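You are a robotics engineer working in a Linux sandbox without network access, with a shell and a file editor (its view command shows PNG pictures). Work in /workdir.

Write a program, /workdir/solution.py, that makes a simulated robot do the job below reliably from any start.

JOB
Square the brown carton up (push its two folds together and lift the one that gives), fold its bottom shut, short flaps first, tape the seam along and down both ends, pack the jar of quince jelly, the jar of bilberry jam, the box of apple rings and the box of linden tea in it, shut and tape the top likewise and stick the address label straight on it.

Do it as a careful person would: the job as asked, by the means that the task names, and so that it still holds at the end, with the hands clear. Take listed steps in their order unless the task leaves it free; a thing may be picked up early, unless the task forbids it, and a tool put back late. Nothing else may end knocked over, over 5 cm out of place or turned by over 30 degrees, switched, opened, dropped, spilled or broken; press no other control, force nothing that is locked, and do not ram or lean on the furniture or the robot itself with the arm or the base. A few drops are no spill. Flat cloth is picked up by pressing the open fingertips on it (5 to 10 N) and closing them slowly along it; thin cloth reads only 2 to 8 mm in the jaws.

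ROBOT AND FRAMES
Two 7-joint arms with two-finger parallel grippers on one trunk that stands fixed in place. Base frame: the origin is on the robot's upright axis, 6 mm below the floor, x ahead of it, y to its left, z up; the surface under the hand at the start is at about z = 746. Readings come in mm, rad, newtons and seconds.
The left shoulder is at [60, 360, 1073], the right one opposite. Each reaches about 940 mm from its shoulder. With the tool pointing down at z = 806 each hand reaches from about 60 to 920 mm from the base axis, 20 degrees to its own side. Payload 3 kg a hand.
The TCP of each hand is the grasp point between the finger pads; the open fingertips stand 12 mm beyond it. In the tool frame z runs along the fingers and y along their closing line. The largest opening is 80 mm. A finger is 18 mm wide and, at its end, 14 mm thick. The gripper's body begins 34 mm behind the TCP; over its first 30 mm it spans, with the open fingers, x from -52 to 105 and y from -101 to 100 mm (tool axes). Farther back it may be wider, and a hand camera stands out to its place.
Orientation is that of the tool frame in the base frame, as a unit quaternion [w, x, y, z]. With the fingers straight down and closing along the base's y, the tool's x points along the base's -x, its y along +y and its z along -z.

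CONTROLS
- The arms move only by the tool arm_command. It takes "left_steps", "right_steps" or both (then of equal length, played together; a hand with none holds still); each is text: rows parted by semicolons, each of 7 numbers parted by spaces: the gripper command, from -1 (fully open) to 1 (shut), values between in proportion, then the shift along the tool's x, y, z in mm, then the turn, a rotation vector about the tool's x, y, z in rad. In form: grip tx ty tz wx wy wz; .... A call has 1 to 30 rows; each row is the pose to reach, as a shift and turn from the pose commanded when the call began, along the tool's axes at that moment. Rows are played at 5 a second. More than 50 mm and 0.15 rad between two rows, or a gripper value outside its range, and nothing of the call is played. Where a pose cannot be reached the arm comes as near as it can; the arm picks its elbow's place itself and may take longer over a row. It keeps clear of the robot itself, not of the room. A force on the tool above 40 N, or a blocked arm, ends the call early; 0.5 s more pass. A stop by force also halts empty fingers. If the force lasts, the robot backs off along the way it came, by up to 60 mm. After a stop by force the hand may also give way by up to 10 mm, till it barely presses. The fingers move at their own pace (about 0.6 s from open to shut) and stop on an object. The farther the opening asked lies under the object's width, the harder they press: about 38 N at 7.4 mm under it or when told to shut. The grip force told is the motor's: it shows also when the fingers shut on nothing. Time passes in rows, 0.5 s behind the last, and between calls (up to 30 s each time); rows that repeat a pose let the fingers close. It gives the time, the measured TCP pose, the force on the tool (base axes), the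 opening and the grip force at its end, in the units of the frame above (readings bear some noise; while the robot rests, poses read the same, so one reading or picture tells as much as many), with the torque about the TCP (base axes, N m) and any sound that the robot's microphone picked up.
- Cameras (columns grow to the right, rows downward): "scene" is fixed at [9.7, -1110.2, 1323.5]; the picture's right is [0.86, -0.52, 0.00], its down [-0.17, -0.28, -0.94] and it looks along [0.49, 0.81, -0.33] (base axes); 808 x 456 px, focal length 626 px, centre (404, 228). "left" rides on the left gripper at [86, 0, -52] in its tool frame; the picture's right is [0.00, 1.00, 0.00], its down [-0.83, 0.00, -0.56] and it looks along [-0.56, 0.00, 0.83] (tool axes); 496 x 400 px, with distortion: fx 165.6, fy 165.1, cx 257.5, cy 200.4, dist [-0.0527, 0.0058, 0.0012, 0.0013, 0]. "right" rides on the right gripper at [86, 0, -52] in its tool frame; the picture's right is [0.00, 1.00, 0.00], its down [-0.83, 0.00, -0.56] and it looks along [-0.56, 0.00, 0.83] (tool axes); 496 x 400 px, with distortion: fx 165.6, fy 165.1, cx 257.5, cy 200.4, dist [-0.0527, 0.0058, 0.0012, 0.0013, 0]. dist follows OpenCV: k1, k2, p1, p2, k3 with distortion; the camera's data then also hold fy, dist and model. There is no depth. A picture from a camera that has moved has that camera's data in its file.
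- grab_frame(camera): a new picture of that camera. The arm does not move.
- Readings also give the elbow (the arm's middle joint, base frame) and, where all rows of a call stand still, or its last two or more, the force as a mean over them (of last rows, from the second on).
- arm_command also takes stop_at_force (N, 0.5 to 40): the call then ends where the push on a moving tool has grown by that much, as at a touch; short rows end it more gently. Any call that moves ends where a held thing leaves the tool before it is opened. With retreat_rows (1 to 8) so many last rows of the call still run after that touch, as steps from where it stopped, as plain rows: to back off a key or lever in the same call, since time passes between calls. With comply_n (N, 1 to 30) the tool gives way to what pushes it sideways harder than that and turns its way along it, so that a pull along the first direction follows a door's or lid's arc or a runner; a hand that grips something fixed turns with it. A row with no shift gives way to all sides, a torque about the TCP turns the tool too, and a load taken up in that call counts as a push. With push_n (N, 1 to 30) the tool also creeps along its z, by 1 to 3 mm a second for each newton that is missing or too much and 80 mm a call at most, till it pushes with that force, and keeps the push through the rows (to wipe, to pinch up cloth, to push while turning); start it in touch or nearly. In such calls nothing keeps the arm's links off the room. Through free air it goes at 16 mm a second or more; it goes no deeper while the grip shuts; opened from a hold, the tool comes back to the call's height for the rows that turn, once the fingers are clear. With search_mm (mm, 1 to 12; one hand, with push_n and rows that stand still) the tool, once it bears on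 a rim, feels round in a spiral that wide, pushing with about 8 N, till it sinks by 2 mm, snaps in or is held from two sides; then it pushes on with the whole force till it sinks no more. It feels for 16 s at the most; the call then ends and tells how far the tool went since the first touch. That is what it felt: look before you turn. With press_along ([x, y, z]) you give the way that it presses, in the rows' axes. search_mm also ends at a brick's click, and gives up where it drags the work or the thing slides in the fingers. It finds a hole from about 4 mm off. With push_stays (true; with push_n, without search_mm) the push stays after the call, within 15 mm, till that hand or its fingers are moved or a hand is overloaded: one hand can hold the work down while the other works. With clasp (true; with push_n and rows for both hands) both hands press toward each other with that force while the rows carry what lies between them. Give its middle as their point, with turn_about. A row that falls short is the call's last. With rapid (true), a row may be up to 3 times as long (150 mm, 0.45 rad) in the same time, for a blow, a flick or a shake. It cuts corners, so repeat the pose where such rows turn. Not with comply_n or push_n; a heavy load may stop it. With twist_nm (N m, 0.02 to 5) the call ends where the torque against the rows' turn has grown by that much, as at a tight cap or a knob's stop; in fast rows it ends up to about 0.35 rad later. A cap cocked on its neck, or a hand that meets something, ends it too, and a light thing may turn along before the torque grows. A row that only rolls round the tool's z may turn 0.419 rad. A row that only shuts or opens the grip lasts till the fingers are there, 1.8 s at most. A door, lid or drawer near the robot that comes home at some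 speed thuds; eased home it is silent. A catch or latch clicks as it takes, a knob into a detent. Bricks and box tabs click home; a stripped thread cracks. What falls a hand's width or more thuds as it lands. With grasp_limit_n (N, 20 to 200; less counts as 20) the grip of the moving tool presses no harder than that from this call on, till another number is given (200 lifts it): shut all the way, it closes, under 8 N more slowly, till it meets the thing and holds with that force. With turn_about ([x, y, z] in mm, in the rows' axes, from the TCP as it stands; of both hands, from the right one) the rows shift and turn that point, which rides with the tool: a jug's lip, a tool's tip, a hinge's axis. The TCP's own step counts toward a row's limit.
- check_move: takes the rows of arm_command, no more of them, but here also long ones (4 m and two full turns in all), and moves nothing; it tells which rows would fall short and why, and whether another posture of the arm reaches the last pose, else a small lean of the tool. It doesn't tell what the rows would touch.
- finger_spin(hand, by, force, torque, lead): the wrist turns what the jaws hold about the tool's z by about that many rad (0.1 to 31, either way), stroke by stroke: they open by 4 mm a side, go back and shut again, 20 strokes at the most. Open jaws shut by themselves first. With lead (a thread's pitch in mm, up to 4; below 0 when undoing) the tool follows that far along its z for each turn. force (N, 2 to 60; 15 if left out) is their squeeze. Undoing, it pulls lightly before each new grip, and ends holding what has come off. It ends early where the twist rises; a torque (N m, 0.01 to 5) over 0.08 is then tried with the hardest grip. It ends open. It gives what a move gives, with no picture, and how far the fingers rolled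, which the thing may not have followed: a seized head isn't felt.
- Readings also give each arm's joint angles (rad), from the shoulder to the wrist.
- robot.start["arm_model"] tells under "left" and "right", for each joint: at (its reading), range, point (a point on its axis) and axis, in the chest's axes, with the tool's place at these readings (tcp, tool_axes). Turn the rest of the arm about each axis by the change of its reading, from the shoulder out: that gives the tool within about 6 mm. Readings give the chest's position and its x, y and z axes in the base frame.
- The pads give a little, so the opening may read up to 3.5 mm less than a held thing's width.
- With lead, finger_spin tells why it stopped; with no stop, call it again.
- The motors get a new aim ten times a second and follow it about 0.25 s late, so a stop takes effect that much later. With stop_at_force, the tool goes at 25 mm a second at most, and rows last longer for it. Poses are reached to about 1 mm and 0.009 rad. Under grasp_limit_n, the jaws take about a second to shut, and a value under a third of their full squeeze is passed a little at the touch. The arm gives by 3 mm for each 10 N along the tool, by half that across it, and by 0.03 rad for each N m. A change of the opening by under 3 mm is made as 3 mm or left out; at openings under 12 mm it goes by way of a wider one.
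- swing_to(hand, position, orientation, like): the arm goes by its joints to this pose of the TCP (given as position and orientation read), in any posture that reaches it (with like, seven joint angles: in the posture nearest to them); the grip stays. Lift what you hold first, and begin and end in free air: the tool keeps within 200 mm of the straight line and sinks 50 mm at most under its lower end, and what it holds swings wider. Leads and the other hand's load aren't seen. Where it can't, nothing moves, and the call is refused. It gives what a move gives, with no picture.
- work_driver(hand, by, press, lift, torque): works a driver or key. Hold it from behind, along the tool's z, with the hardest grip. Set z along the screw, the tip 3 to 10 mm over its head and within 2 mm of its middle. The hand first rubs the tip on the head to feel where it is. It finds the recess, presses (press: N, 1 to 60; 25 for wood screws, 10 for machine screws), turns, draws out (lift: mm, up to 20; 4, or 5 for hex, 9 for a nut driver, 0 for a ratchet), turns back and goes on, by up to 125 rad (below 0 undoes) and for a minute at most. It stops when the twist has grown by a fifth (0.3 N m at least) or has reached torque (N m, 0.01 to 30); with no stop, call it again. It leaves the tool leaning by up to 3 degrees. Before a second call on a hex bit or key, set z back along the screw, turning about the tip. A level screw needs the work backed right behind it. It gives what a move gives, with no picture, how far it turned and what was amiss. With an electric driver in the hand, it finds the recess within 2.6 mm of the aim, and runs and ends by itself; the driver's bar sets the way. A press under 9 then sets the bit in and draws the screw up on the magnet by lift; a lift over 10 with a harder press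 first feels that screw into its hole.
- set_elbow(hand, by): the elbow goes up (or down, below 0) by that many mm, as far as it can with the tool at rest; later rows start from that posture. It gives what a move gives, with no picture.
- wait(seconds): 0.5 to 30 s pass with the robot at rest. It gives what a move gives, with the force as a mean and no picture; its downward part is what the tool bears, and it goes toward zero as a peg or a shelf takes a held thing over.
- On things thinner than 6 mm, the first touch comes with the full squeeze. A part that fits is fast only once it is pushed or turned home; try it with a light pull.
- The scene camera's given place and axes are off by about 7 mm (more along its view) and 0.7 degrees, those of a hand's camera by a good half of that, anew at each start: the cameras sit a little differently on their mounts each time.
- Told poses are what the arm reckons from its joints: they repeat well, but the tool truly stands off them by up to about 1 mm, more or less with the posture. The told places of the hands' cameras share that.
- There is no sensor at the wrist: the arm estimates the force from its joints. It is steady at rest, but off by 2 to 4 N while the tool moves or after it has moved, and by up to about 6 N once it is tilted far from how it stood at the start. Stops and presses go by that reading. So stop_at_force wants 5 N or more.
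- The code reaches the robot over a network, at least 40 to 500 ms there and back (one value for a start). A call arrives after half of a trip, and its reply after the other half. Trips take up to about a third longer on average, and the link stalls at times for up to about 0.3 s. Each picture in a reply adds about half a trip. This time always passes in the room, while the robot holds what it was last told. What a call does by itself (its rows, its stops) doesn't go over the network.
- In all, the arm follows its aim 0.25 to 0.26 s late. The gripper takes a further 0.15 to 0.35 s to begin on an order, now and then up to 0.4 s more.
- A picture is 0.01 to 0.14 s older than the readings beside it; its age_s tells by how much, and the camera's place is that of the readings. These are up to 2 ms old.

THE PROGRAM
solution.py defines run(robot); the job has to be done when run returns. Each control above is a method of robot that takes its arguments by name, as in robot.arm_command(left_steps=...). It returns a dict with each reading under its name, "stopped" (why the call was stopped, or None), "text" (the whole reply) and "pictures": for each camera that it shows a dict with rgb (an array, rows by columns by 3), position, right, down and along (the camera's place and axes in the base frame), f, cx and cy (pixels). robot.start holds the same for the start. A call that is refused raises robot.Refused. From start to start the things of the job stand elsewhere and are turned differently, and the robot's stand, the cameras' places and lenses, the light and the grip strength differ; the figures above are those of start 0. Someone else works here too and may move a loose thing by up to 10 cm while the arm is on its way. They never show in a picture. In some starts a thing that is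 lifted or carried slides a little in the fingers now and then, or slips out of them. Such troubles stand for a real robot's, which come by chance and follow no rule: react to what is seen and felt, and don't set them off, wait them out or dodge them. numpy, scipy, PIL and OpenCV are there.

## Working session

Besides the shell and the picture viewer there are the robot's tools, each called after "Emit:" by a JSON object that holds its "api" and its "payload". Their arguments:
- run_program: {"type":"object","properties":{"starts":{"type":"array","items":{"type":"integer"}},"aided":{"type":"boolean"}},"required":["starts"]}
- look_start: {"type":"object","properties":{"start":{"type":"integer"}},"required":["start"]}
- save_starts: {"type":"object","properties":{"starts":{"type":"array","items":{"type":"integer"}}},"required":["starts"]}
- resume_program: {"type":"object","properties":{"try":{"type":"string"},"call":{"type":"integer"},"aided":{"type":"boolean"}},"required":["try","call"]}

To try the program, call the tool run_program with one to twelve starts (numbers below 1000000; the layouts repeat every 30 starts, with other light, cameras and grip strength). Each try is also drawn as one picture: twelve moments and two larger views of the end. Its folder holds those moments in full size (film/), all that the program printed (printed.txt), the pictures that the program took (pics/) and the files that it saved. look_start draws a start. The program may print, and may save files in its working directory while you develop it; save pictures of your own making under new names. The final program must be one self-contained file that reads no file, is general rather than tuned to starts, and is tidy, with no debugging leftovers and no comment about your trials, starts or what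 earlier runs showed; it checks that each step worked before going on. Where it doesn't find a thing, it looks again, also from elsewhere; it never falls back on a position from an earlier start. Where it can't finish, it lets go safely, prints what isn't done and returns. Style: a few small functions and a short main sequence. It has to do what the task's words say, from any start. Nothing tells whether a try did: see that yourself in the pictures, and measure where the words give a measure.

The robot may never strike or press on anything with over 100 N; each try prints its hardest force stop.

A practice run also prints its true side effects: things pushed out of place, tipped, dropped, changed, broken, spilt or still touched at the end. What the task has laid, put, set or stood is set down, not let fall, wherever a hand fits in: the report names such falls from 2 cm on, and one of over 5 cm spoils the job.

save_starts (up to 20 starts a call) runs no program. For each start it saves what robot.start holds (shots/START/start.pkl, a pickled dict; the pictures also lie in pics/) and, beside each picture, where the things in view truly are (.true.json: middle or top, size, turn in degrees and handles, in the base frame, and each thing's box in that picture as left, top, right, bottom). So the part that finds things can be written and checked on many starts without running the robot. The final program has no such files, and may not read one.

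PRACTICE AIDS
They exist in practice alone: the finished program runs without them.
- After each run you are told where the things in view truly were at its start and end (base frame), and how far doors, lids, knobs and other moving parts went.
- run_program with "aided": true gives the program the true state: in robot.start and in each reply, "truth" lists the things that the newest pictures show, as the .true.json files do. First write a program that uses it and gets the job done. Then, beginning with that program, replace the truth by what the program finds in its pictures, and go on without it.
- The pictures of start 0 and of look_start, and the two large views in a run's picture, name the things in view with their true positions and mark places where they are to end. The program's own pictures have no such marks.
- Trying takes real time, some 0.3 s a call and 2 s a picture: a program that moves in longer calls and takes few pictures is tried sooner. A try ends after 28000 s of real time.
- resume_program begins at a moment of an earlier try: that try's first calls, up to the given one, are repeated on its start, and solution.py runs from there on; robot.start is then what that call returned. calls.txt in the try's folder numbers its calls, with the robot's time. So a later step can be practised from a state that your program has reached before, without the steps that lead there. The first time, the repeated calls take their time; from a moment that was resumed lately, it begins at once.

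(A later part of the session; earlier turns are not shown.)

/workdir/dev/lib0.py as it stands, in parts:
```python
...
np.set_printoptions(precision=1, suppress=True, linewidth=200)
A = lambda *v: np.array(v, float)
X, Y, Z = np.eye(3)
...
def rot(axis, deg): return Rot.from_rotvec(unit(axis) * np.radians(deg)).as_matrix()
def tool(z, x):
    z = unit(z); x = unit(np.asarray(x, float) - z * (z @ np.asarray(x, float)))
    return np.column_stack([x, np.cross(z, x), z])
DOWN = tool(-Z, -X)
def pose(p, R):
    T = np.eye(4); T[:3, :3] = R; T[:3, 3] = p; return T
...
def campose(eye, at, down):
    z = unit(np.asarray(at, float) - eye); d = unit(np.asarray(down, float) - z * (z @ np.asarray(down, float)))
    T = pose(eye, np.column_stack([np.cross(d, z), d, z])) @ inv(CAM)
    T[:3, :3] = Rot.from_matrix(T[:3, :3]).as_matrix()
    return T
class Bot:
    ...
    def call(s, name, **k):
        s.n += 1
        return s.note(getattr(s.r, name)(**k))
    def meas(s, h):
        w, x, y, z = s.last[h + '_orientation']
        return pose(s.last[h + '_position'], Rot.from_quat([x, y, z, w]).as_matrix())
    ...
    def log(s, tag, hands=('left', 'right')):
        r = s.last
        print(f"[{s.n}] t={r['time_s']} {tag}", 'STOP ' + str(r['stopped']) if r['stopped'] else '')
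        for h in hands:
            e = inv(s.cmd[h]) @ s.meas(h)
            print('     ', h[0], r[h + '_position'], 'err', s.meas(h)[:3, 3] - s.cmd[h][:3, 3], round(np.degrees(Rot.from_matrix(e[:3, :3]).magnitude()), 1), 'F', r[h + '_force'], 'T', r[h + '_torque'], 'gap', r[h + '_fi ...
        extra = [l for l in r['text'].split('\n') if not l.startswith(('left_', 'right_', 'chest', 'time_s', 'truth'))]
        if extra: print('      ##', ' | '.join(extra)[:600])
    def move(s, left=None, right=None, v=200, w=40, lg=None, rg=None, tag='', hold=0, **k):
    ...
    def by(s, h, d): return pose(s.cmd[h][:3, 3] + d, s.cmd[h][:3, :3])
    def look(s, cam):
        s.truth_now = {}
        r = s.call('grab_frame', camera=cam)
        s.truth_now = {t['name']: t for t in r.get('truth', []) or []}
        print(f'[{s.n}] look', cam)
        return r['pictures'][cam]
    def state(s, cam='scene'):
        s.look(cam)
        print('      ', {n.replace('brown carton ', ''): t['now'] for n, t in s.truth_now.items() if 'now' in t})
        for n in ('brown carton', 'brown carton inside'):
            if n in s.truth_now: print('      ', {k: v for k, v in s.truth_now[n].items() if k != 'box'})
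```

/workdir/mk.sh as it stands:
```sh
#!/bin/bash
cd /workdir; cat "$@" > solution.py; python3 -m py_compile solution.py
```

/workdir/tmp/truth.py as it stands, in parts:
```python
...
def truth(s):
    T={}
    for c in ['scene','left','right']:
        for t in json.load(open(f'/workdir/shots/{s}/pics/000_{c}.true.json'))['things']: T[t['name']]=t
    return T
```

View /workdir/tmp/m.png

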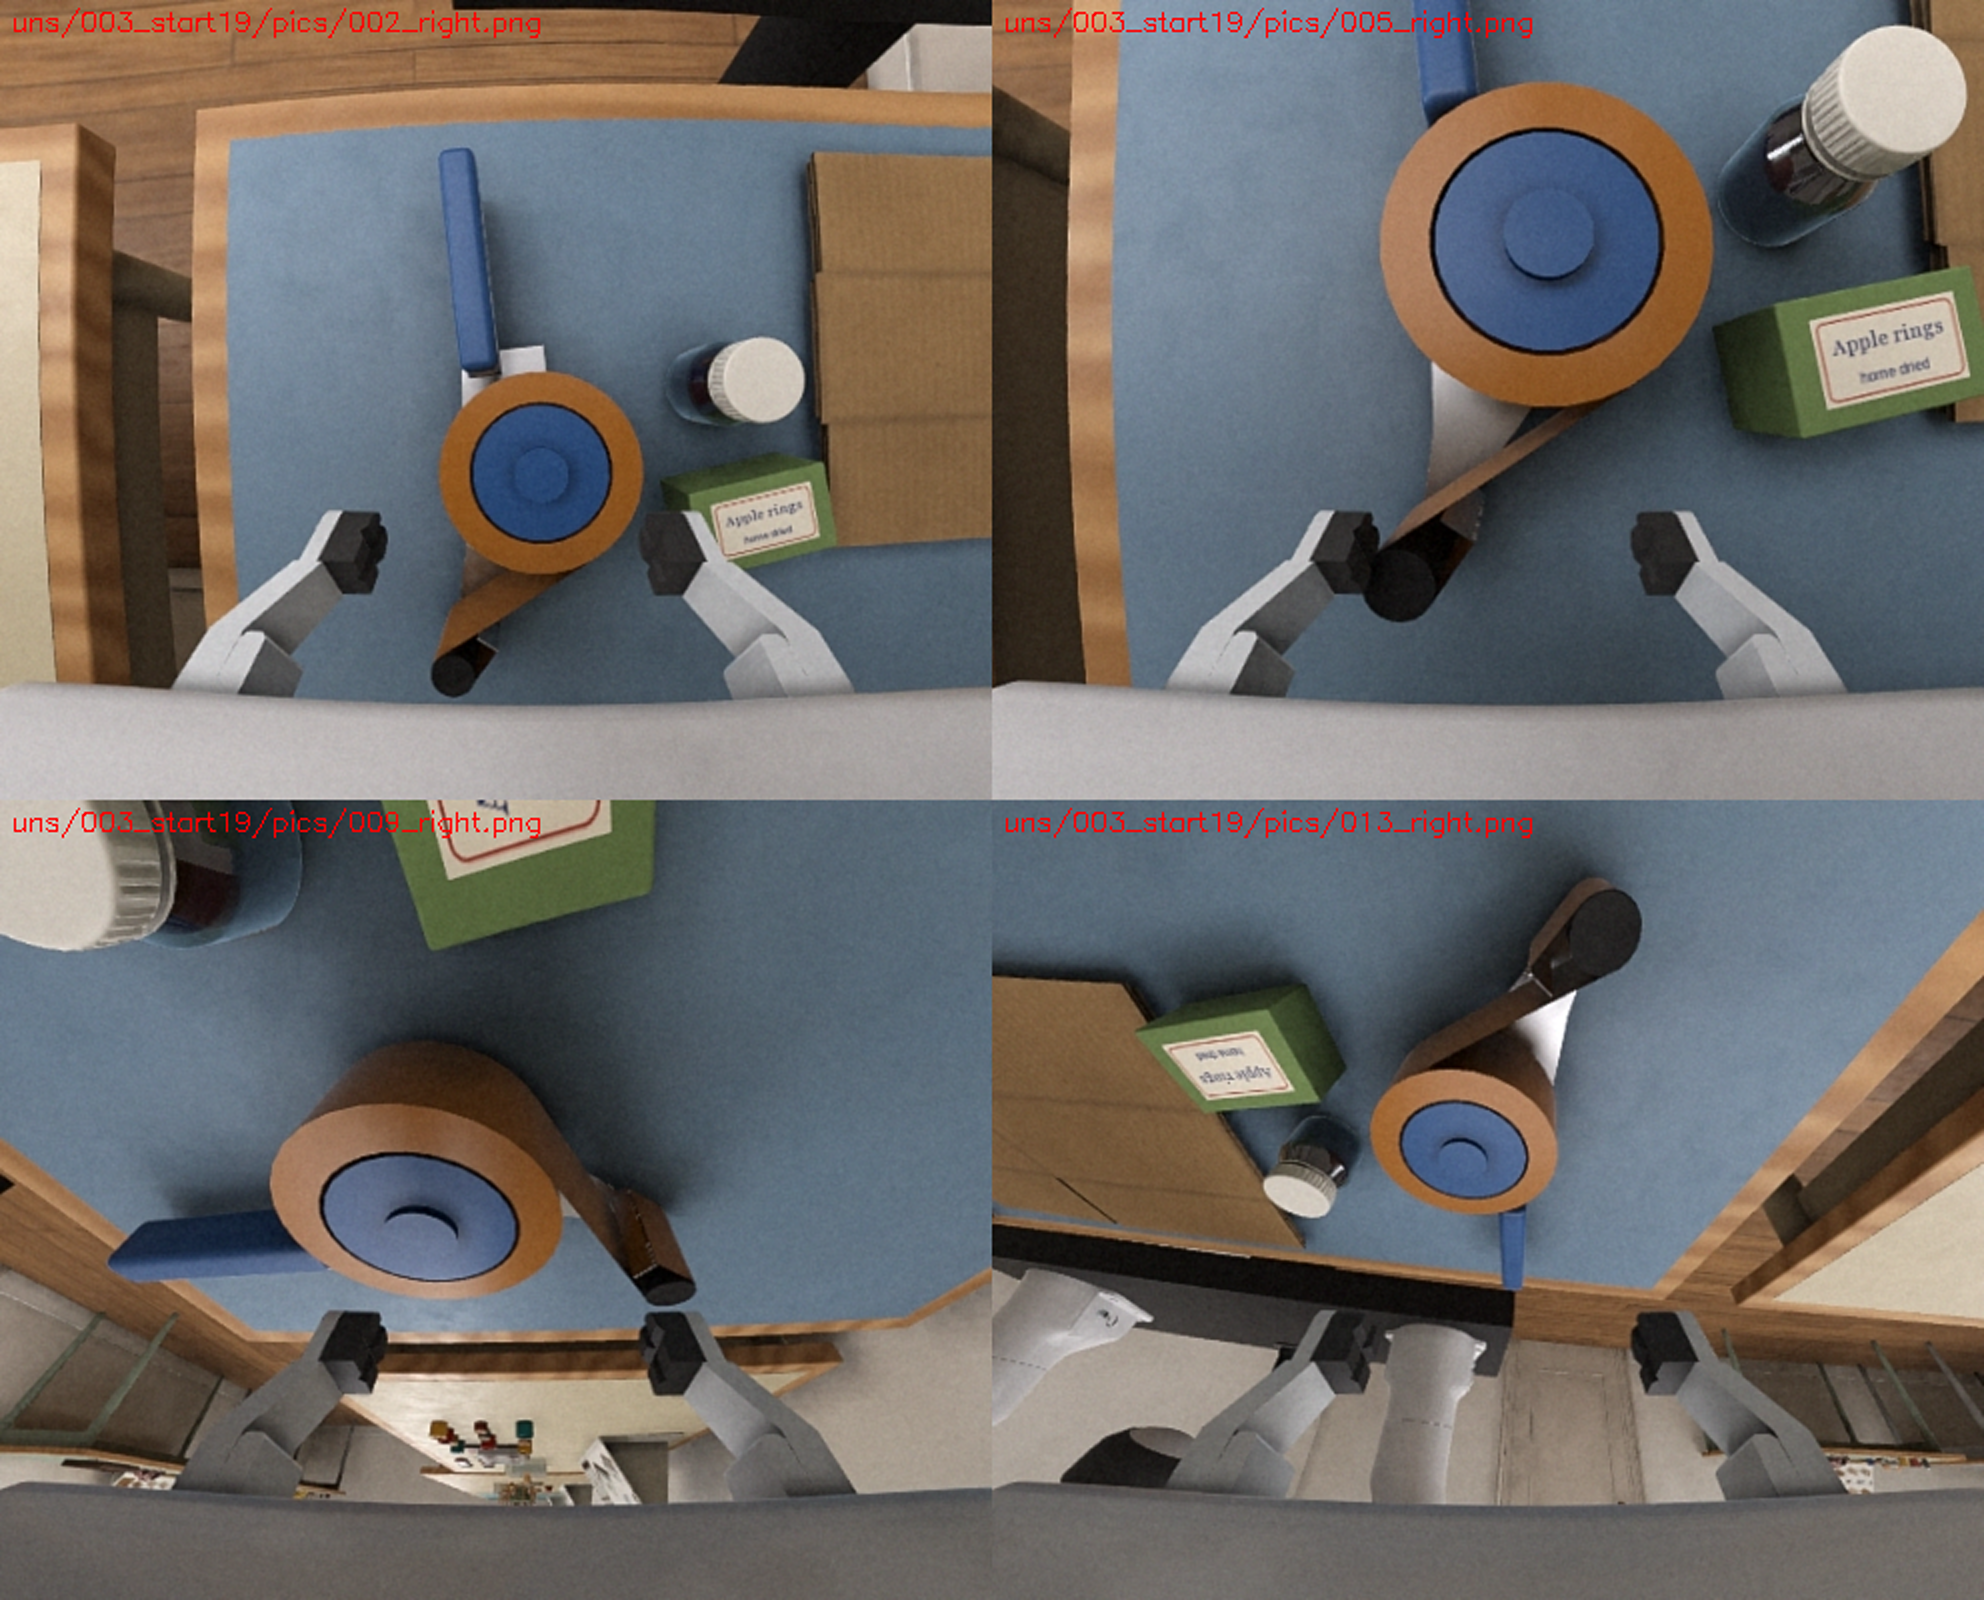

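View /workdir/tmp/a.png

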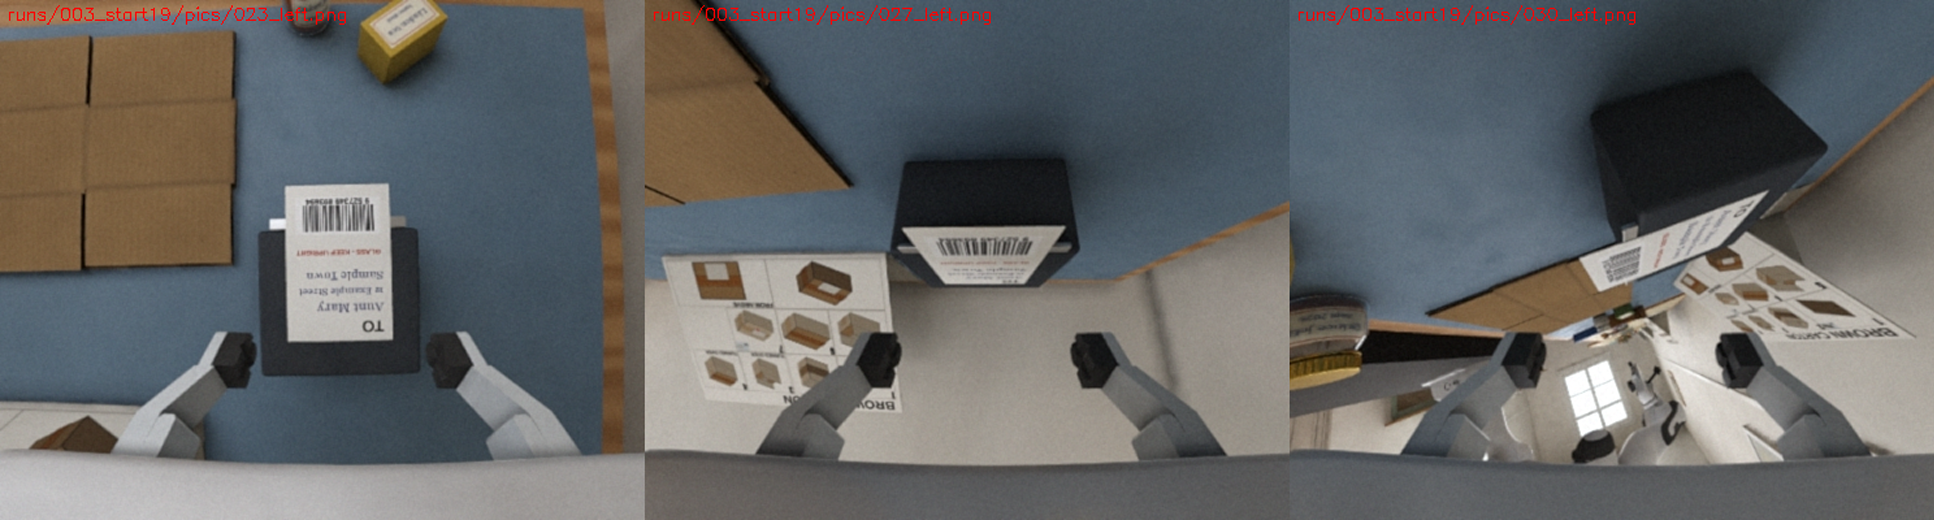

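```bash
cd /workdir && cat > tmp/vis.py <<'E'
import json,cv2,numpy as np
def load(f):
    p=json.load(open(f[:-4]+'.json'))
    for k in ('position','right','down','along'): p[k]=np.array(p[k])
    p['rgb']=cv2.imread(f)[...,::-1].copy(); return p
def proj(p,P):
    d=P-p['position']; x=d@p['right'];y=d@p['down'];z=d@p['along']
    ok=z>1; z=np.where(ok,z,1)
    x=x/z;y=y/z
    if 'dist' in p:
        k1,k2,p1,p2,k3=p['dist'];r2=x*x+y*y; ok&=r2<5
        f=1+k1*r2+k2*r2*r2
        x,y=x*f+2*p1*x*y+p2*(r2+2*x*x),y*f+p1*(r2+2*y*y)+2*p2*x*y
    u=p['cx']+p['f']*x;v=p['cy']+p.get('fy',p['f'])*y
    return np.where(ok,u,-1),np.where(ok,v,-1)
def plane(p,o,ex,ey,xr,yr,res):
    a,b=np.meshgrid(np.arange(xr[0],xr[1],res),np.arange(yr[1],yr[0],-res))
    P=np.array(o)+a[...,None]*np.array(ex)+b[...,None]*np.array(ey)
    u,v=proj(p,P)
    return cv2.remap(p['rgb'],u.astype('f4'),v.astype('f4'),cv2.INTER_CUBIC)[...,::-1].copy()
def grid(im,xr,yr,res,step=10):
    for x in range(int(np.ceil(xr[0]/step))*step,xr[1],step):
        c=int((x-xr[0])/res)
        if x%(2*step)==0: cv2.putText(im,str(x),(c-10,12),0,0.4,(0,255,255),1)
        for y in range(int(np.ceil(yr[0]/step))*step,yr[1],step):
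            r=int((yr[1]-y)/res); cv2.circle(im,(c,r),1,(0,255,255),-1)
            if y%(2*step)==0: cv2.putText(im,str(y),(2,r+4),0,0.4,(0,255,255),1)
    return im
def gam(im,g=0.5): return (255*(im/255.)**g).astype('u1')
E
python3 - <<'E'
import sys; sys.path.insert(0,'/workdir/tmp')
from vis import *
P='/workdir/runs/003_start19/pics/'
a=np.radians(7); ex=[np.cos(a),np.sin(a),0];ey=[-np.sin(a),np.cos(a),0]
ims=[]
for f,z in (('002',737+54),('002',737+47),('002',737+3)):
    ims.append(grid(gam(plane(load(P+f+'_right.png'),[532,-435,z],ex,ey,(-170,170),(-70,70),0.3),0.6),(-170,170),(-70,70),0.3))
L=np.vstack(ims)
cr=[gam(cv2.resize(cv2.imread(P+f+'_right.png')[y:y+93,x:x+93],(467,467),interpolation=cv2.INTER_CUBIC),0.45) for f,x,y in (('005',175,225),('009',265,165),('013',245,30))]
cv2.imwrite('/workdir/tmp/a.png',np.hstack([L,np.vstack(cr)]))
E
```

```text
(no output)
```

View /workdir/tmp/a.png

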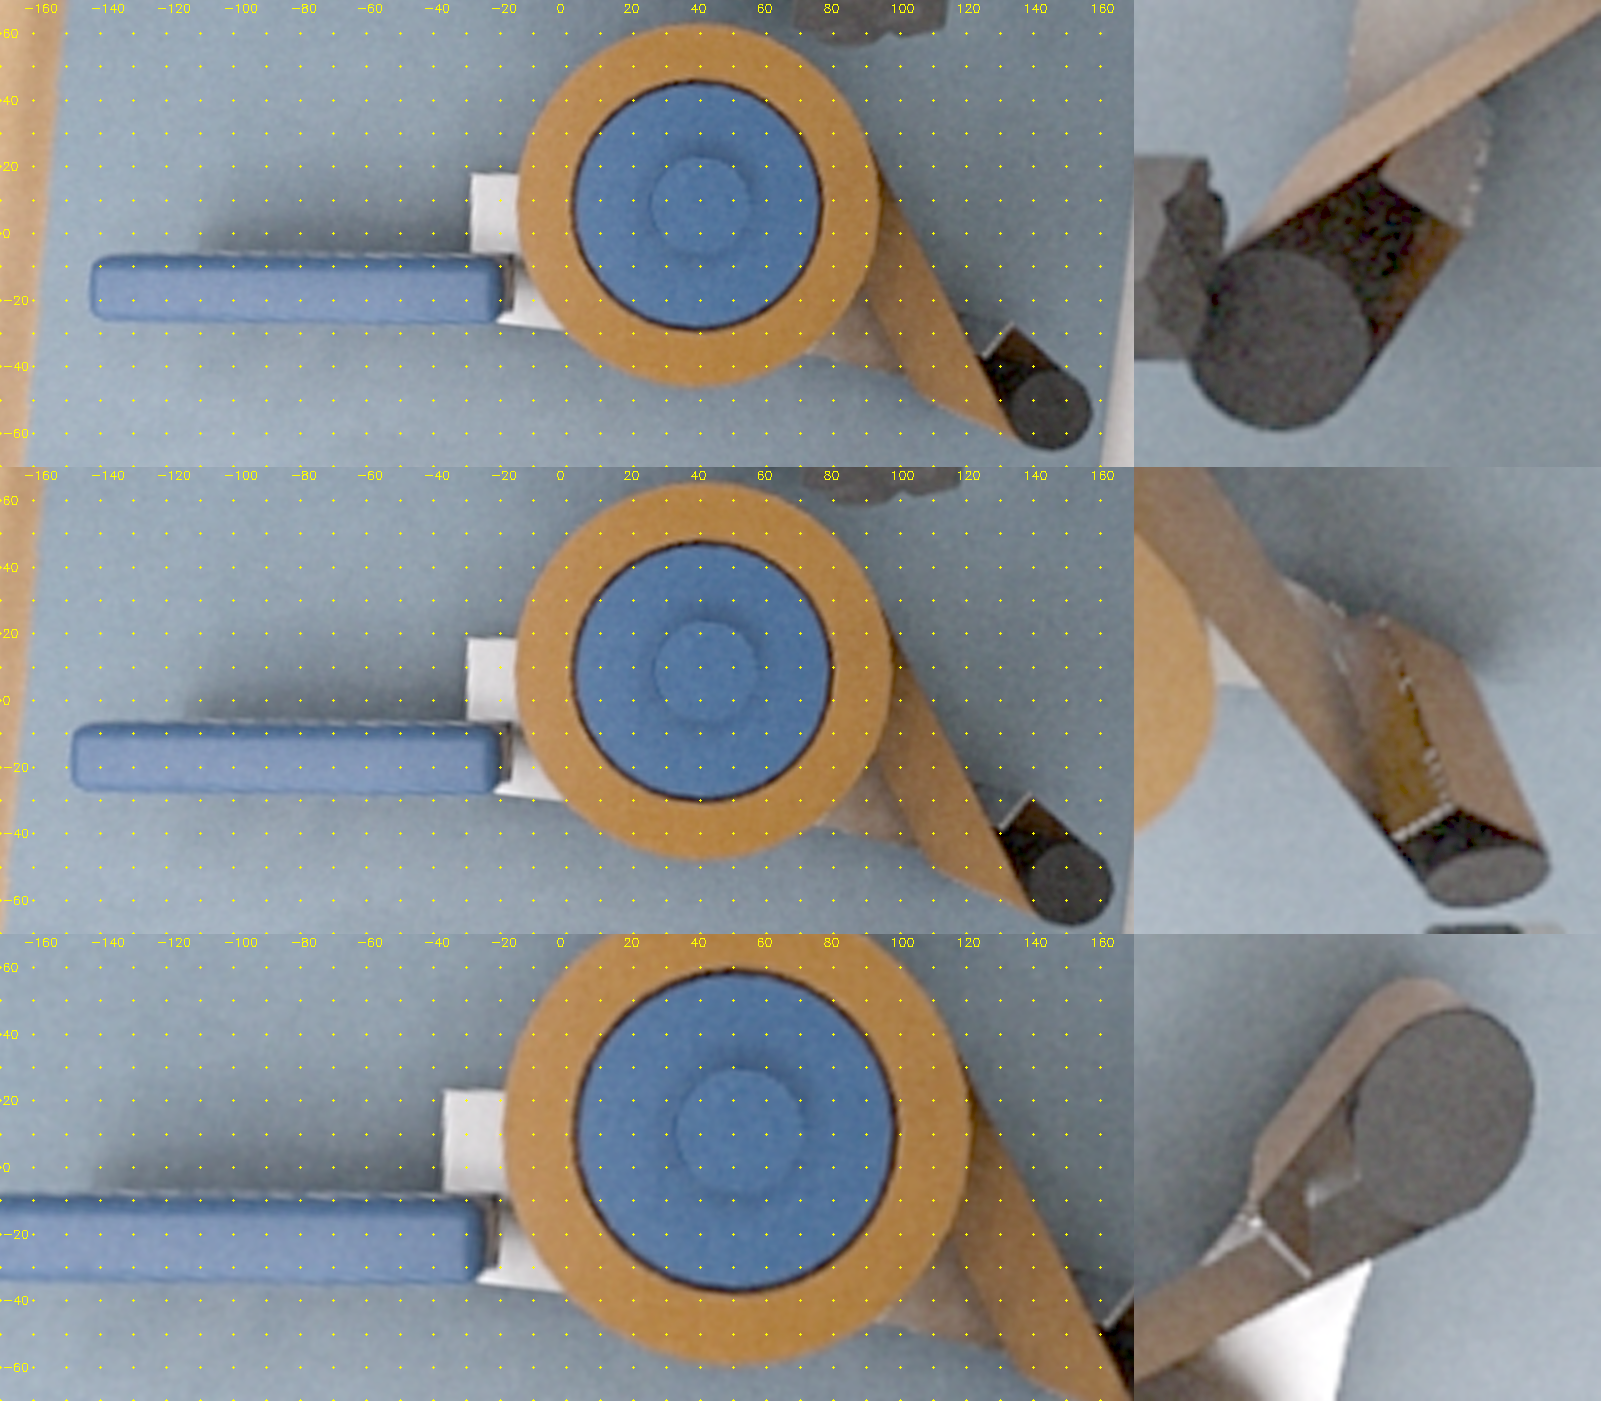

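```bash
cd /workdir && python3 - <<'E'
s=open('dev/lib0.py').read()
s=s.replace("A = lambda","import builtins\n_L=open('log.txt','w')\ndef print(*a): builtins.print(*a,file=_L,flush=True)\nA = lambda",1)
s=s.replace("('left_', 'right_', 'chest', 'time_s', 'truth')","('left_', 'right_', 'chest', 'time_s', 'truth', 'left joints allow', 'right joints allow')")
open('dev/lib0.py','w').write(s)
E
cat > dev/e2.py <<'E'
def run(robot):
    b = Bot(robot)
    zt = b.truth['jar of bilberry jam']['foot_top_z'][0]
    ci = b.truth['brown carton inside']
    R = rot(Z, ci['yaw'] + 90); u, v = R[:, 0], R[:, 1]   # u: toward top, v: left
    c = A(*ci['top'][:2], zt) + 44.5 * u
    # hand photographs
    b.move(left=pose([520, 150, 1000], DOWN), right=campose(A(490, -150, 1060), A(490, 150, 1060), Z) , v=240)
    b.look('right')
    b.move(left=pose([490, 100, 1000], tool(-Z, Y)), v=240)
    b.look('right')
    RL = R @ rot(X, -30) @ tool(-Z, Y); RR = R @ rot(X, 15) @ tool(-Z, -Y)
    tip = A(-9, 0, 12)
    def at(Rr, y, z): return pose(c + v * y + Z * z - Rr @ tip, Rr)
    b.move(left=[at(RL, 135, 100), at(RL, 135, 11)], right=[at(RR, -300, 100), at(RR, -300, 6.5)], lg=50, rg=50)
    b.state(); b.look('left'); b.look('right')
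    b.move(left=at(RL, 120, 11))
    b.move(right=at(RR, -270, 6.5), stop_at_force=10, v=10)
    b.state(); b.state('right')
    y0 = (b.meas('right')[:3, 3] + RR @ tip - c) @ v
    print('y0', y0)
    r = 166; cy = y0 + r + 2
    def arc(t): return at(RR, cy - r * np.cos(np.radians(t)), 1 + r * np.sin(np.radians(t)))
    t0 = 2
    for t1 in (10, 20, 45, 70, 90):
        b.move(right=[arc(t) for t in np.linspace(t0, t1, 6)[1:]], tag=f'arc {t1}', hold=2); t0 = t1
        b.state()
    b.move(right=b.by('right', -v * 60), v=30); b.state()
    b.call('wait', seconds=5); b.state()
E
./mk.sh dev/lib0.py dev/e2.py
```

```text
(no output)
```

Emit:
{"api": "run_program", "payload": {"starts": [29], "aided": true}}

```text
start 29: the program ran to its end; ended at 36 s after 26 calls; force stops 0; side effects: parcel left is still touched; picture: runs/004_start29/film.png
truly, at the start (base frame, mm): jar of quince jelly middle [781.0, 180.0, 771.0], turned -47.0 degrees; brown carton inside top [504.0, 88.0, 828.0], turned -100.0 degrees; jar of bilberry jam middle [763.0, -151.0, 771.0], turned 106.0 degrees; box of apple rings middle [460.0, -288.0, 760.0], turned -100.0 degrees; box of linden tea middle [525.0, 306.0, 758.0], turned 132.0 degrees; address label middle [806.0, 325.0, 815.0], turned -112.0 degrees; brown carton back top flap middle [609.0, -104.0, 751.0], turned to 0.0 degrees (shut 90.0, open 0.0); brown carton right top flap middle [599.0, -138.0, 745.0], turned to -0.0 degrees (shut 90.0, open 0.0); brown carton back wall middle [517.0, -87.0, 751.0], turned to 178.0 degrees (shut 90.0, open 0.0); brown carton right wall middle [511.0, -122.0, 745.0], turned to 2.0 degrees (shut 90.0, open 0.0); blue tape gun middle [675.0, -396.0, 769.0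], turned 4.0 degrees; brown carton front top flap middle [640.0, 63.0, 742.0], turned to 0.0 degrees (shut 90.0, open 0.0); brown carton right bottom flap middle [422.0, -105.0, 745.0], turned to -0.0 degrees (shut 90.0, open 0.0); brown carton back bottom flap middle [425.0, -70.0, 751.0], turned to 0.0 degrees (shut 90.0, open 0.0); leaflet middle [948.0, -39.0, 873.0], turned -97.0 degrees; brown carton left top flap middle [642.0, 98.0, 749.0], turned to 0.0 degrees (shut 90.0, open 0.0)
truly, at the end (base frame, mm): brown carton middle [550.0, 93.0, 742.0], turned -100.0 degrees; jar of quince jelly middle [781.0, 180.0, 771.0], turned -47.0 degrees; brown carton inside top [506.0, 100.0, 828.0], turned -100.0 degrees; jar of bilberry jam middle [763.0, -151.0, 771.0], turned 106.0 degrees; box of apple rings middle [461.0, -277.0, 760.0], turned -98.0 degrees; box of linden tea middle [525.0, 306.0, 758.0], turned 132.0 degrees; address label middle [806.0, 325.0, 815.0], turned -112.0 degrees; brown carton left wall middle [556.0, 127.0, 748.0], turned to 2.0 degrees (shut 90.0, open 0.0); brown carton left top flap middle [645.0, 112.0, 748.0], turned to 0.0 degrees (shut 90.0, open 0.0); brown carton left bottom flap middle [468.0, 143.0, 748.0], turned to 0.0 degrees (shut 90.0, open 0.0); brown carton front top flap middle [642.0, 76.0, 742.0], turned to 0.0 degrees (shut 90.0, open 0.0); brown carton front bottom flap middle [458.0, 109.0, 742.0], turned to 0.0 degrees (shut 90.0, open 0.0); brown carton back wall middle [520.0, -75.0, 751.0], turned to 178.0 degrees (shut 90.0, open 0.0); brown carton right wall middle [514.0, -109.0, 745.0], turned to 2.0 degrees (shut 90.0, open 0.0); brown carton back bottom flap middle [428.0, -58.0, 751.0], turned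 to 0.0 degrees (shut 90.0, open 0.0); brown carton back top flap middle [613.0, -91.0, 751.0], turned to 0.0 degrees (shut 90.0, open 0.0)
truly, parts that move: brown carton back top flap turns from 90 (shut) to 0 (open) degrees: 0 at the start, 0 to 0 on the way, 0 at the end; brown carton right top flap turns from 90 (shut) to 0 (open) degrees: -0 at the start, -0 to -0 on the way, -0 at the end; brown carton back wall turns from 90 (shut) to 0 (open) degrees: 178 at the start, 178 to 178 on the way, 178 at the end; brown carton right wall turns from 90 (shut) to 0 (open) degrees: 2 at the start, 2 to 2 on the way, 2 at the end; brown carton front top flap turns from 90 (shut) to 0 (open) degrees: 0 at the start, 0 to 0 on the way, 0 at the end; brown carton right bottom flap turns from 90 (shut) to 0 (open) degrees: -0 at the start, -0 to -0 on the way, -0 at the end; brown carton back bottom flap turns from 90 (shut) to 0 (open) degrees: 0 at the start, 0 to 0 on the way, 0 at the end; brown carton left top flap turns from 90 (shut) to 0 (open) degrees: 0 at the start, 0 to 0 on the way, 0 at the end
```

```bash
cd /workdir; cat > last.sh <<'E'
#!/bin/bash
ls -d /workdir/runs/* | sort | tail -${1:-1} | head -1
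E
chmod +x last.sh; D=$(./last.sh); ls $D $D/pics | tr '\n' ' '; cat $D/log.txt | cut -c1-260
```

```text
/workdir/runs/004_start29: calls.txt film film.png log.txt pics printed.txt solution.py  /workdir/runs/004_start29/pics: 000_left.json 000_left.png 000_right.json 000_right.png 000_scene.json 000_scene.png 002_right.json 002_right.png 005_right.json 005_right.png 007_scene.json 007_scene.png 008_left.json 008_left.png 009_right.json 009_right.png 012_scene.json 012_scene.png 013_right.json 013_right.png 015_scene.json 015_scene.png 017_scene.json 017_scene.png 019_scene.json 019_scene.png 021_scene.json 021_scene.png 023_scene.json 023_scene.png 025_scene.json 025_scene.png 028_scene.json 028_scene.png [1] t=3.4  
      l [519.8, 149.8, 1000.0] err [-0.2 -0.2  0. ] 0.1 F [1.2, 1.4, 1.9] T [0.03, 0.21, 0.1] gap 79.9 0.2 q [0.17, -0.04, 0.26, 2.31, 0.01, 0.87, 0.42]
      r [489.7, -58.1, 1102.7] err [-0.3  0.6  0.7] 0.4 F [1.6, -0.8, -4.3] T [0.42, 0.04, 0.23] gap 79.9 0.1 q [0.28, -0.21, 0.12, 2.39, 1.25, 0.96, -1.96]
[2] look right
[3] t=6.7  
      l [490.2, 99.9, 999.8] err [ 0.2 -0.1 -0.2] 0.4 F [-1.6, 1.2, -0.1] T [-0.11, -0.08, 0.14] gap 79.9 0.0 q [0.26, -0.04, 0.28, 2.32, 0.01, 0.87, -1.04]
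[4] look right
[5] t=9.8  
      l [573.7, 226.3, 757.0] err [ 0.  -0.5  0.1] 0.2 F [-0.9, 2.1, 0.7] T [-0.17, -0.21, -0.26] gap 50.0 0.1 q [-0.07, 0.6, 0.24, 2.16, 0.79, 0.56, -2.33]
      r [493.1, -226.7, 756.4] err [-0.6  0.1  0.6] 0.2 F [0.8, 1.2, -1.1] T [-0.03, 0.02, 0.2] gap 50.0 0.2 q [0.09, 0.46, 0.26, 2.48, 0.93, 0.15, -2.0]
[6] look scene
       {'right wall': 2.0, 'left wall': 2.0, 'right top flap': -0.0, 'right bottom flap': -0.0, 'back wall': 178.0, 'left bottom flap': 0.0, 'left top flap': 0.0, 'back top flap': 0.0, 'back bottom flap': 0.0, 'front bottom flap': 0.0}
       {'name': 'brown carton inside', 'top': [504.0, 88.0, 828.0], 'size': [228.0, 158.0], 'yaw': -100.0}
[7] look left
[8] look right
[9] t=11.4  
      l [571.3, 212.2, 756.5] err [ 0.2  0.2 -0.4] 0.2 F [-1.1, 2.4, 0.3] T [-0.4, -0.19, 0.01] gap 50.0 0.0 q [-0.06, 0.6, 0.26, 2.17, 0.8, 0.54, -2.32]
[10] t=14.9  STOP stopped in row 14 (right hand): the force on the tool changed by as much as was asked; the commanded pose now lies on the row's line, as far along as the tool got
      r [497.8, -205.6, 756.2] err [-1.1 -8.4  0.4] 0.3 F [-1.5, 0.0, -2.5] T [0.15, -0.24, -0.05] gap 50.0 0.1 q [0.15, 0.47, 0.23, 2.45, 0.89, 0.15, -1.92]
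      ## stopped in row 14 (right hand): the force on the tool changed by as much as was asked; the commanded pose now lies on the row's line, as far along as the tool got
[11] look scene
       {'left wall': 2.0, 'right wall': 2.0, 'left top flap': 0.0, 'left bottom flap': 0.0, 'right top flap': -0.0, 'back wall': 178.0, 'right bottom flap': -0.0, 'front top flap': 0.0, 'front bottom flap': 0.0, 'back top flap': 0.0}
       {'name': 'brown carton', 'centre': [550.0, 93.0, 742.0], 'size': [240.0, 101.0, 4.0], 'yaw': -100.0, 'tilt': 0, 'foot_top_z': [740.0, 743.0]}
[12] look right
       {'left wall': 2.0, 'right wall': 2.0, 'left top flap': 0.0, 'left bottom flap': 0.0, 'right top flap': -0.0, 'back wall': 178.0, 'right bottom flap': -0.0, 'front top flap': 0.0, 'front bottom flap': 0.0, 'back top flap': 0.0}
       {'name': 'brown carton', 'centre': [550.0, 93.0, 742.0], 'size': [240.0, 101.0, 4.0], 'yaw': -100.0, 'tilt': 0, 'foot_top_z': [740.0, 743.0]}
y0 -278.41701400808745
[13] t=17.5 arc 10 
      r [497.8, -201.0, 778.8] err [-0.4  0.1 -0.3] 0.4 F [0.9, 0.1, -2.1] T [0.09, 0.03, -0.09] gap 50.0 0.1 q [0.17, 0.4, 0.21, 2.48, 0.85, 0.2, -1.87]
[14] look scene
       {'left wall': 2.0, 'right wall': 2.0, 'left top flap': 0.0, 'left bottom flap': 0.0, 'back wall': 178.0, 'right bottom flap': -0.0, 'right top flap': -0.0, 'front top flap': 0.0, 'front bottom flap': 0.0, 'back bottom flap': 0.0}
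       {'name': 'brown carton', 'centre': [550.0, 93.0, 742.0], 'size': [240.0, 101.0, 4.0], 'yaw': -100.0, 'tilt': 0, 'foot_top_z': [740.0, 743.0]}
[15] t=19.8 arc 20 
      r [498.8, -193.6, 807.0] err [-0.7  0.1 -0. ] 0.4 F [-1.2, 0.1, -2.5] T [0.11, -0.27, -0.06] gap 50.0 0.1 q [0.23, 0.31, 0.17, 2.51, 0.77, 0.26, -1.77]
[16] look scene
       {'left wall': 2.0, 'right wall': 2.0, 'left top flap': 0.0, 'left bottom flap': 0.0, 'back wall': 178.0, 'right bottom flap': -0.0, 'right top flap': -0.0, 'front top flap': 0.0, 'front bottom flap': 0.0, 'back bottom flap': 0.0}
       {'name': 'brown carton', 'centre': [550.0, 93.0, 742.0], 'size': [240.0, 101.0, 4.0], 'yaw': -100.0, 'tilt': 0, 'foot_top_z': [740.0, 743.0]}
[17] t=22.1 arc 45 
      r [505.2, -156.1, 867.8] err [-1.  -0.4  0.2] 0.4 F [0.2, 0.0, -3.1] T [0.22, -0.12, 0.19] gap 50.0 0.2 q [0.32, 0.17, 0.11, 2.5, 0.58, 0.38, -1.5]
[18] look scene
       {'left wall': 2.0, 'left top flap': 0.0, 'left bottom flap': 0.0, 'right wall': 2.0, 'back wall': 178.0, 'front top flap': 0.0, 'front bottom flap': 0.0, 'right bottom flap': -0.0, 'right top flap': -0.0, 'back bottom flap': 0.0}
       {'name': 'brown carton', 'centre': [550.0, 93.0, 742.0], 'size': [240.0, 101.0, 4.0], 'yaw': -100.0, 'tilt': 0, 'foot_top_z': [740.0, 743.0]}
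[19] t=24.4 arc 70 
      r [515.9, -96.2, 906.5] err [-0.8 -0.2  0.2] 0.4 F [-0.1, -0.3, -0.8] T [-0.02, -0.16, -0.01] gap 50.0 0.0 q [0.4, 0.15, 0.11, 2.4, 0.44, 0.46, -1.28]
[20] look scene
       {'left wall': 2.0, 'left top flap': 0.0, 'left bottom flap': 0.0, 'front top flap': 0.0, 'front bottom flap': 0.0, 'back wall': 178.0, 'right wall': 2.0, 'back bottom flap': 0.0, 'back top flap': 0.0}
       {'name': 'brown carton', 'centre': [550.0, 93.0, 742.0], 'size': [240.0, 101.0, 4.0], 'yaw': -100.0, 'tilt': 0, 'foot_top_z': [740.0, 743.0]}
       {'name': 'brown carton inside', 'top': [506.0, 101.0, 828.0], 'size': [228.0, 158.0], 'yaw': -100.0}
[21] t=26.8 arc 90 
      r [524.6, -40.3, 916.3] err [-2.  -0.2  0. ] 0.4 F [0.1, -0.4, -0.8] T [0.11, -0.22, 0.19] gap 50.0 0.1 q [0.46, 0.22, 0.13, 2.29, 0.36, 0.49, -1.13]
[22] look scene
       {'left wall': 2.0, 'left top flap': 0.0, 'left bottom flap': 0.0, 'front top flap': 0.0, 'front bottom flap': 0.0, 'back wall': 178.0, 'right wall': 2.0, 'back bottom flap': 0.0, 'back top flap': 0.0}
       {'name': 'brown carton', 'centre': [550.0, 93.0, 742.0], 'size': [240.0, 101.0, 4.0], 'yaw': -100.0, 'tilt': 0, 'foot_top_z': [740.0, 743.0]}
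       {'name': 'brown carton inside', 'top': [506.0, 101.0, 828.0], 'size': [228.0, 158.0], 'yaw': -100.0}
[23] t=29.7  
      r [515.0, -99.9, 916.4] err [-1.2 -0.7  0.1] 0.5 F [0.0, 0.0, -2.2] T [0.1, -0.03, 0.01] gap 50.0 0.1 q [0.38, 0.12, 0.12, 2.41, 0.43, 0.48, -1.27]
[24] look scene
       {'left wall': 2.0, 'left top flap': 0.0, 'left bottom flap': 0.0, 'front top flap': 0.0, 'front bottom flap': 0.0, 'back wall': 178.0, 'right wall': 2.0, 'back bottom flap': 0.0, 'back top flap': 0.0}
       {'name': 'brown carton', 'centre': [550.0, 93.0, 742.0], 'size': [240.0, 101.0, 4.0], 'yaw': -100.0, 'tilt': 0, 'foot_top_z': [740.0, 743.0]}
       {'name': 'brown carton inside', 'top': [506.0, 101.0, 828.0], 'size': [228.0, 158.0], 'yaw': -100.0}
[26] look scene
       {'left wall': 2.0, 'left top flap': 0.0, 'left bottom flap': 0.0, 'front top flap': 0.0, 'front bottom flap': 0.0, 'back wall': 178.0, 'right wall': 2.0, 'back bottom flap': 0.0, 'back top flap': 0.0}
       {'name': 'brown carton', 'centre': [550.0, 93.0, 742.0], 'size': [240.0, 101.0, 4.0], 'yaw': -100.0, 'tilt': 0, 'foot_top_z': [740.0, 743.0]}
       {'name': 'brown carton inside', 'top': [506.0, 100.0, 828.0], 'size': [228.0, 158.0], 'yaw': -100.0}
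```

```bash
cd /workdir && cat > show.py <<'E'
#!/usr/bin/env python3
"""show.py [run-index-from-end] cols scale pattern...   montage of pictures of a run"""
import sys,glob,cv2,numpy as np,os
runs=sorted(glob.glob('/workdir/runs/*'),key=lambda r:int(os.path.basename(r).split('_')[0]))
a=sys.argv[1]
D=runs[int(a)] if a.startswith('-') else [r for r in runs if int(os.path.basename(r).split('_')[0])==int(a)][0]
cols=int(sys.argv[2]); H=int(sys.argv[3])
allf=sorted(glob.glob(D+'/pics/*.png'),key=lambda f:int(os.path.basename(f).split('_')[0]))
fs=[]
for p in sys.argv[4:]:
    if ':' in p and p.split(':')[0] in('scene','left','right','all'):
        c,*sl=p.split(':'); l=[f for f in allf if (c=='all' or c in os.path.basename(f)) and '/000_' not in f]
        fs+= [l[int(i)] for i in sl[0].split(',')] if len(sl)==1 else l[slice(*[int(x) if x else None for x in sl])]
    else: fs+=sorted(glob.glob(D+'/pics/'+p+'*.png')) or sorted(glob.glob(D+'/'+p+'*.[pj][np]g'))
ims=[]
crop=os.environ.get('CROP')
for f in fs:
    im=cv2.imread(f)
    if crop and ('scene' in f or os.environ.get('ALL')):
        x0,y0,x1,y1=map(int,crop.split(','));im=im[y0:y1,x0:x1]
    s=H/im.shape[0]
    im=cv2.resize(im,(round(im.shape[1]*s),H),interpolation=cv2.INTER_AREA if s<1 else cv2.INTER_CUBIC)
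    im=(255*(im/255.)**float(os.environ.get('G',0.75))).astype('u1')
    cv2.putText(im,os.path.basename(f)[:-4],(5,15),0,0.5,(0,0,255),1); ims.append(im)
rows=[np.hstack(ims[i:i+cols]) for i in range(0,len(ims),cols)]
W=max(r.shape[1] for r in rows)
cv2.imwrite('/workdir/tmp/m.png',np.vstack([np.pad(r,((0,0),(0,W-r.shape[1]),(0,0))) for r in rows]))
E
chmod +x show.py; ./show.py -1 3 450 002 005 008 012 013
```

```text
(no output)
```

View /workdir/tmp/m.png

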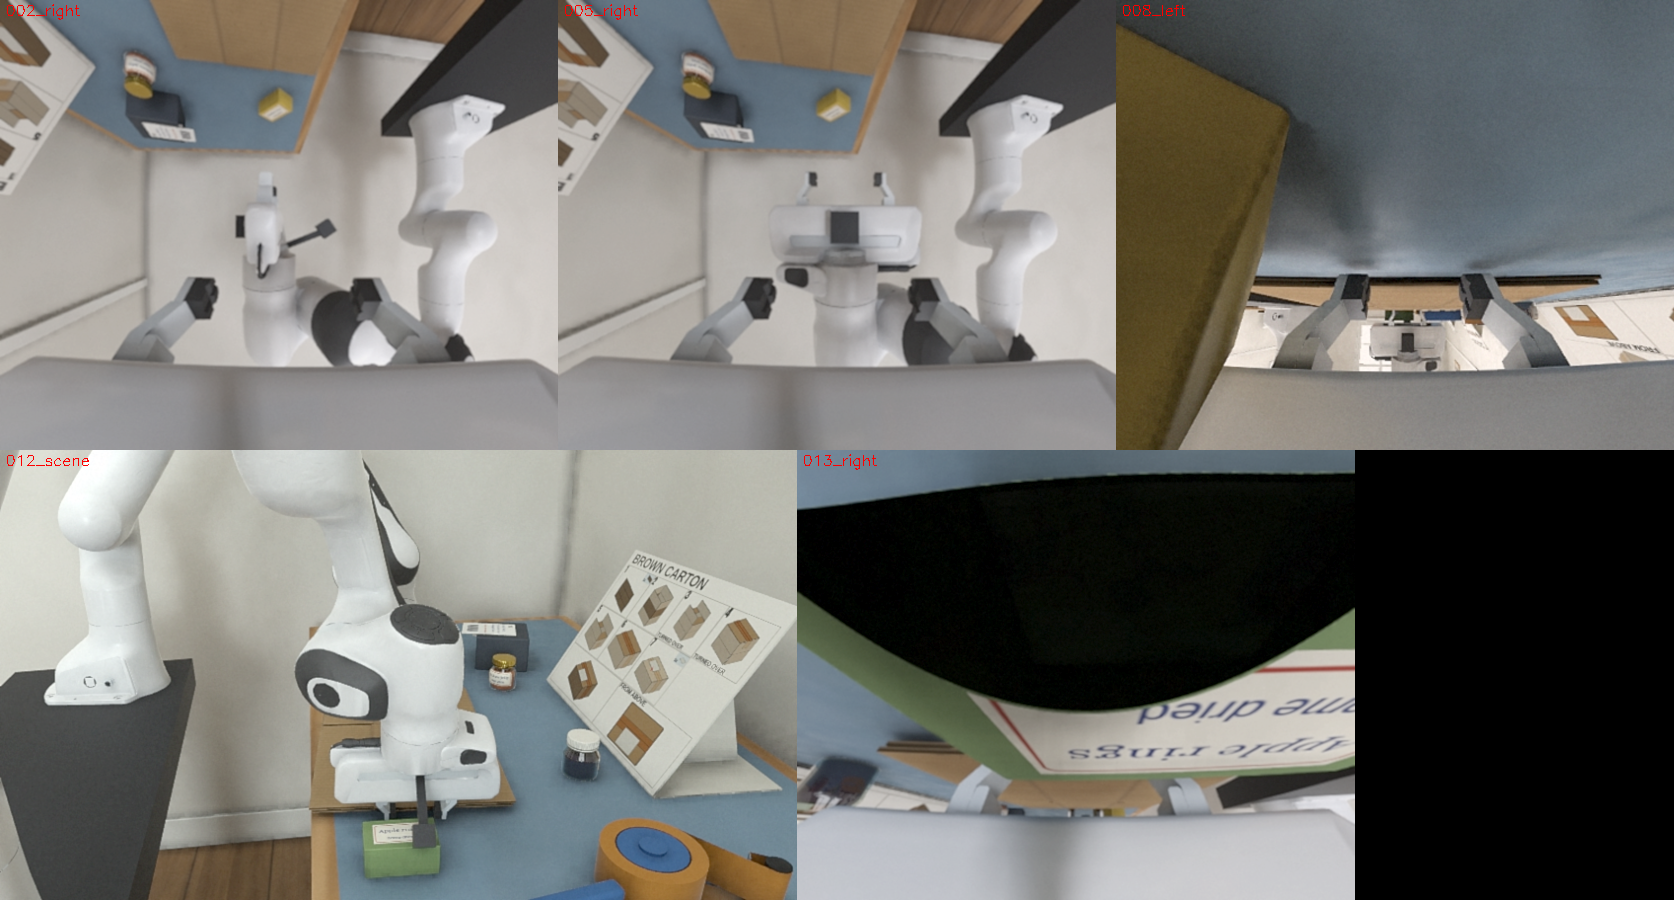

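```bash
cd /workdir && python3 - <<'E'
s=open('dev/lib0.py').read()
i=s.index("    def state(")
s=s[:i]+'''    def state(s, cam='scene'):
        s.look(cam)
        ab = lambda n: ''.join(w[0] for w in n.split()[2:])
        t = s.truth_now
        print('      ', ' '.join(f"{ab(n)}={t[n]['now']:.0f}" for n in sorted(t, key=lambda n: ab(n)[::-1]) if 'now' in t[n]),
              [(t[n].get('centre', t[n].get('top')), t[n]['yaw'], t[n].get('tilt')) for n in ('brown carton', 'brown carton inside') if n in t])
'''
s=s.replace("'STOP ' + str(r['stopped']) if","'STOP ' + str(r['stopped'])[:90] if").replace("'truth', 'left joints","'truth', 'stopped in', 'left joints")
open('dev/lib0.py','w').write(s)
E
cat > dev/e2.py <<'E'
def run(robot):
    b = Bot(robot)
    zt = b.truth['jar of bilberry jam']['foot_top_z'][0]
    ci = b.truth['brown carton inside']
    R = rot(Z, ci['yaw'] + 90); u, v = R[:, 0], R[:, 1]   # u: toward top, v: left
    c = A(*ci['top'][:2], zt) + 44.5 * u
    RL = lambda t: R @ rot(X, -t) @ tool(-Z, Y)
    RR = R @ rot(X, 12) @ tool(-Z, -Y)
    tip = A(-9, 0, 12)
    def at(Rr, y, z): return pose(c + v * y + Z * z - Rr @ tip, Rr)
    b.move(left=[at(RL(0), 135, 100), at(RL(0), 135, 2)], right=[at(RR, -300, 100), at(RR, -300, 5)], lg=50, rg=50)
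    b.look('left'); b.look('right')
    b.move(left=at(RL(0), 120, 2))
    b.move(right=at(RR, -270, 5), stop_at_force=10, v=10)
    b.state()
    y0 = (b.meas('right')[:3, 3] + RR @ tip - c) @ v
    print('y0', y0)
    b.move(right=at(RR, y0 + 4, 5), left=b.cmd['left'], v=10, hold=2); b.state('right')
    r = 166; cy = y0 + r + 4
    def arc(t): return at(RR, cy - r * np.cos(np.radians(t)), -1 + r * np.sin(np.radians(t)) - t / 9)
    t0 = 2
    for t1 in (6, 12, 20, 45, 70, 90):
        ts = np.linspace(t0, t1, 6)[1:]
        b.move(right=[arc(t) for t in ts], left=[at(RL(t / 3), 120, 2 + 18 * np.sin(np.radians(t / 3))) for t in ts], tag=f'arc {t1}', hold=2); t0 = t1
        b.state()
    b.move(right=b.by('right', -v * 40), v=30); b.state()
    b.call('wait', seconds=5); b.state()
E
./mk.sh dev/lib0.py dev/e2.py
```

```text
(no output)
```

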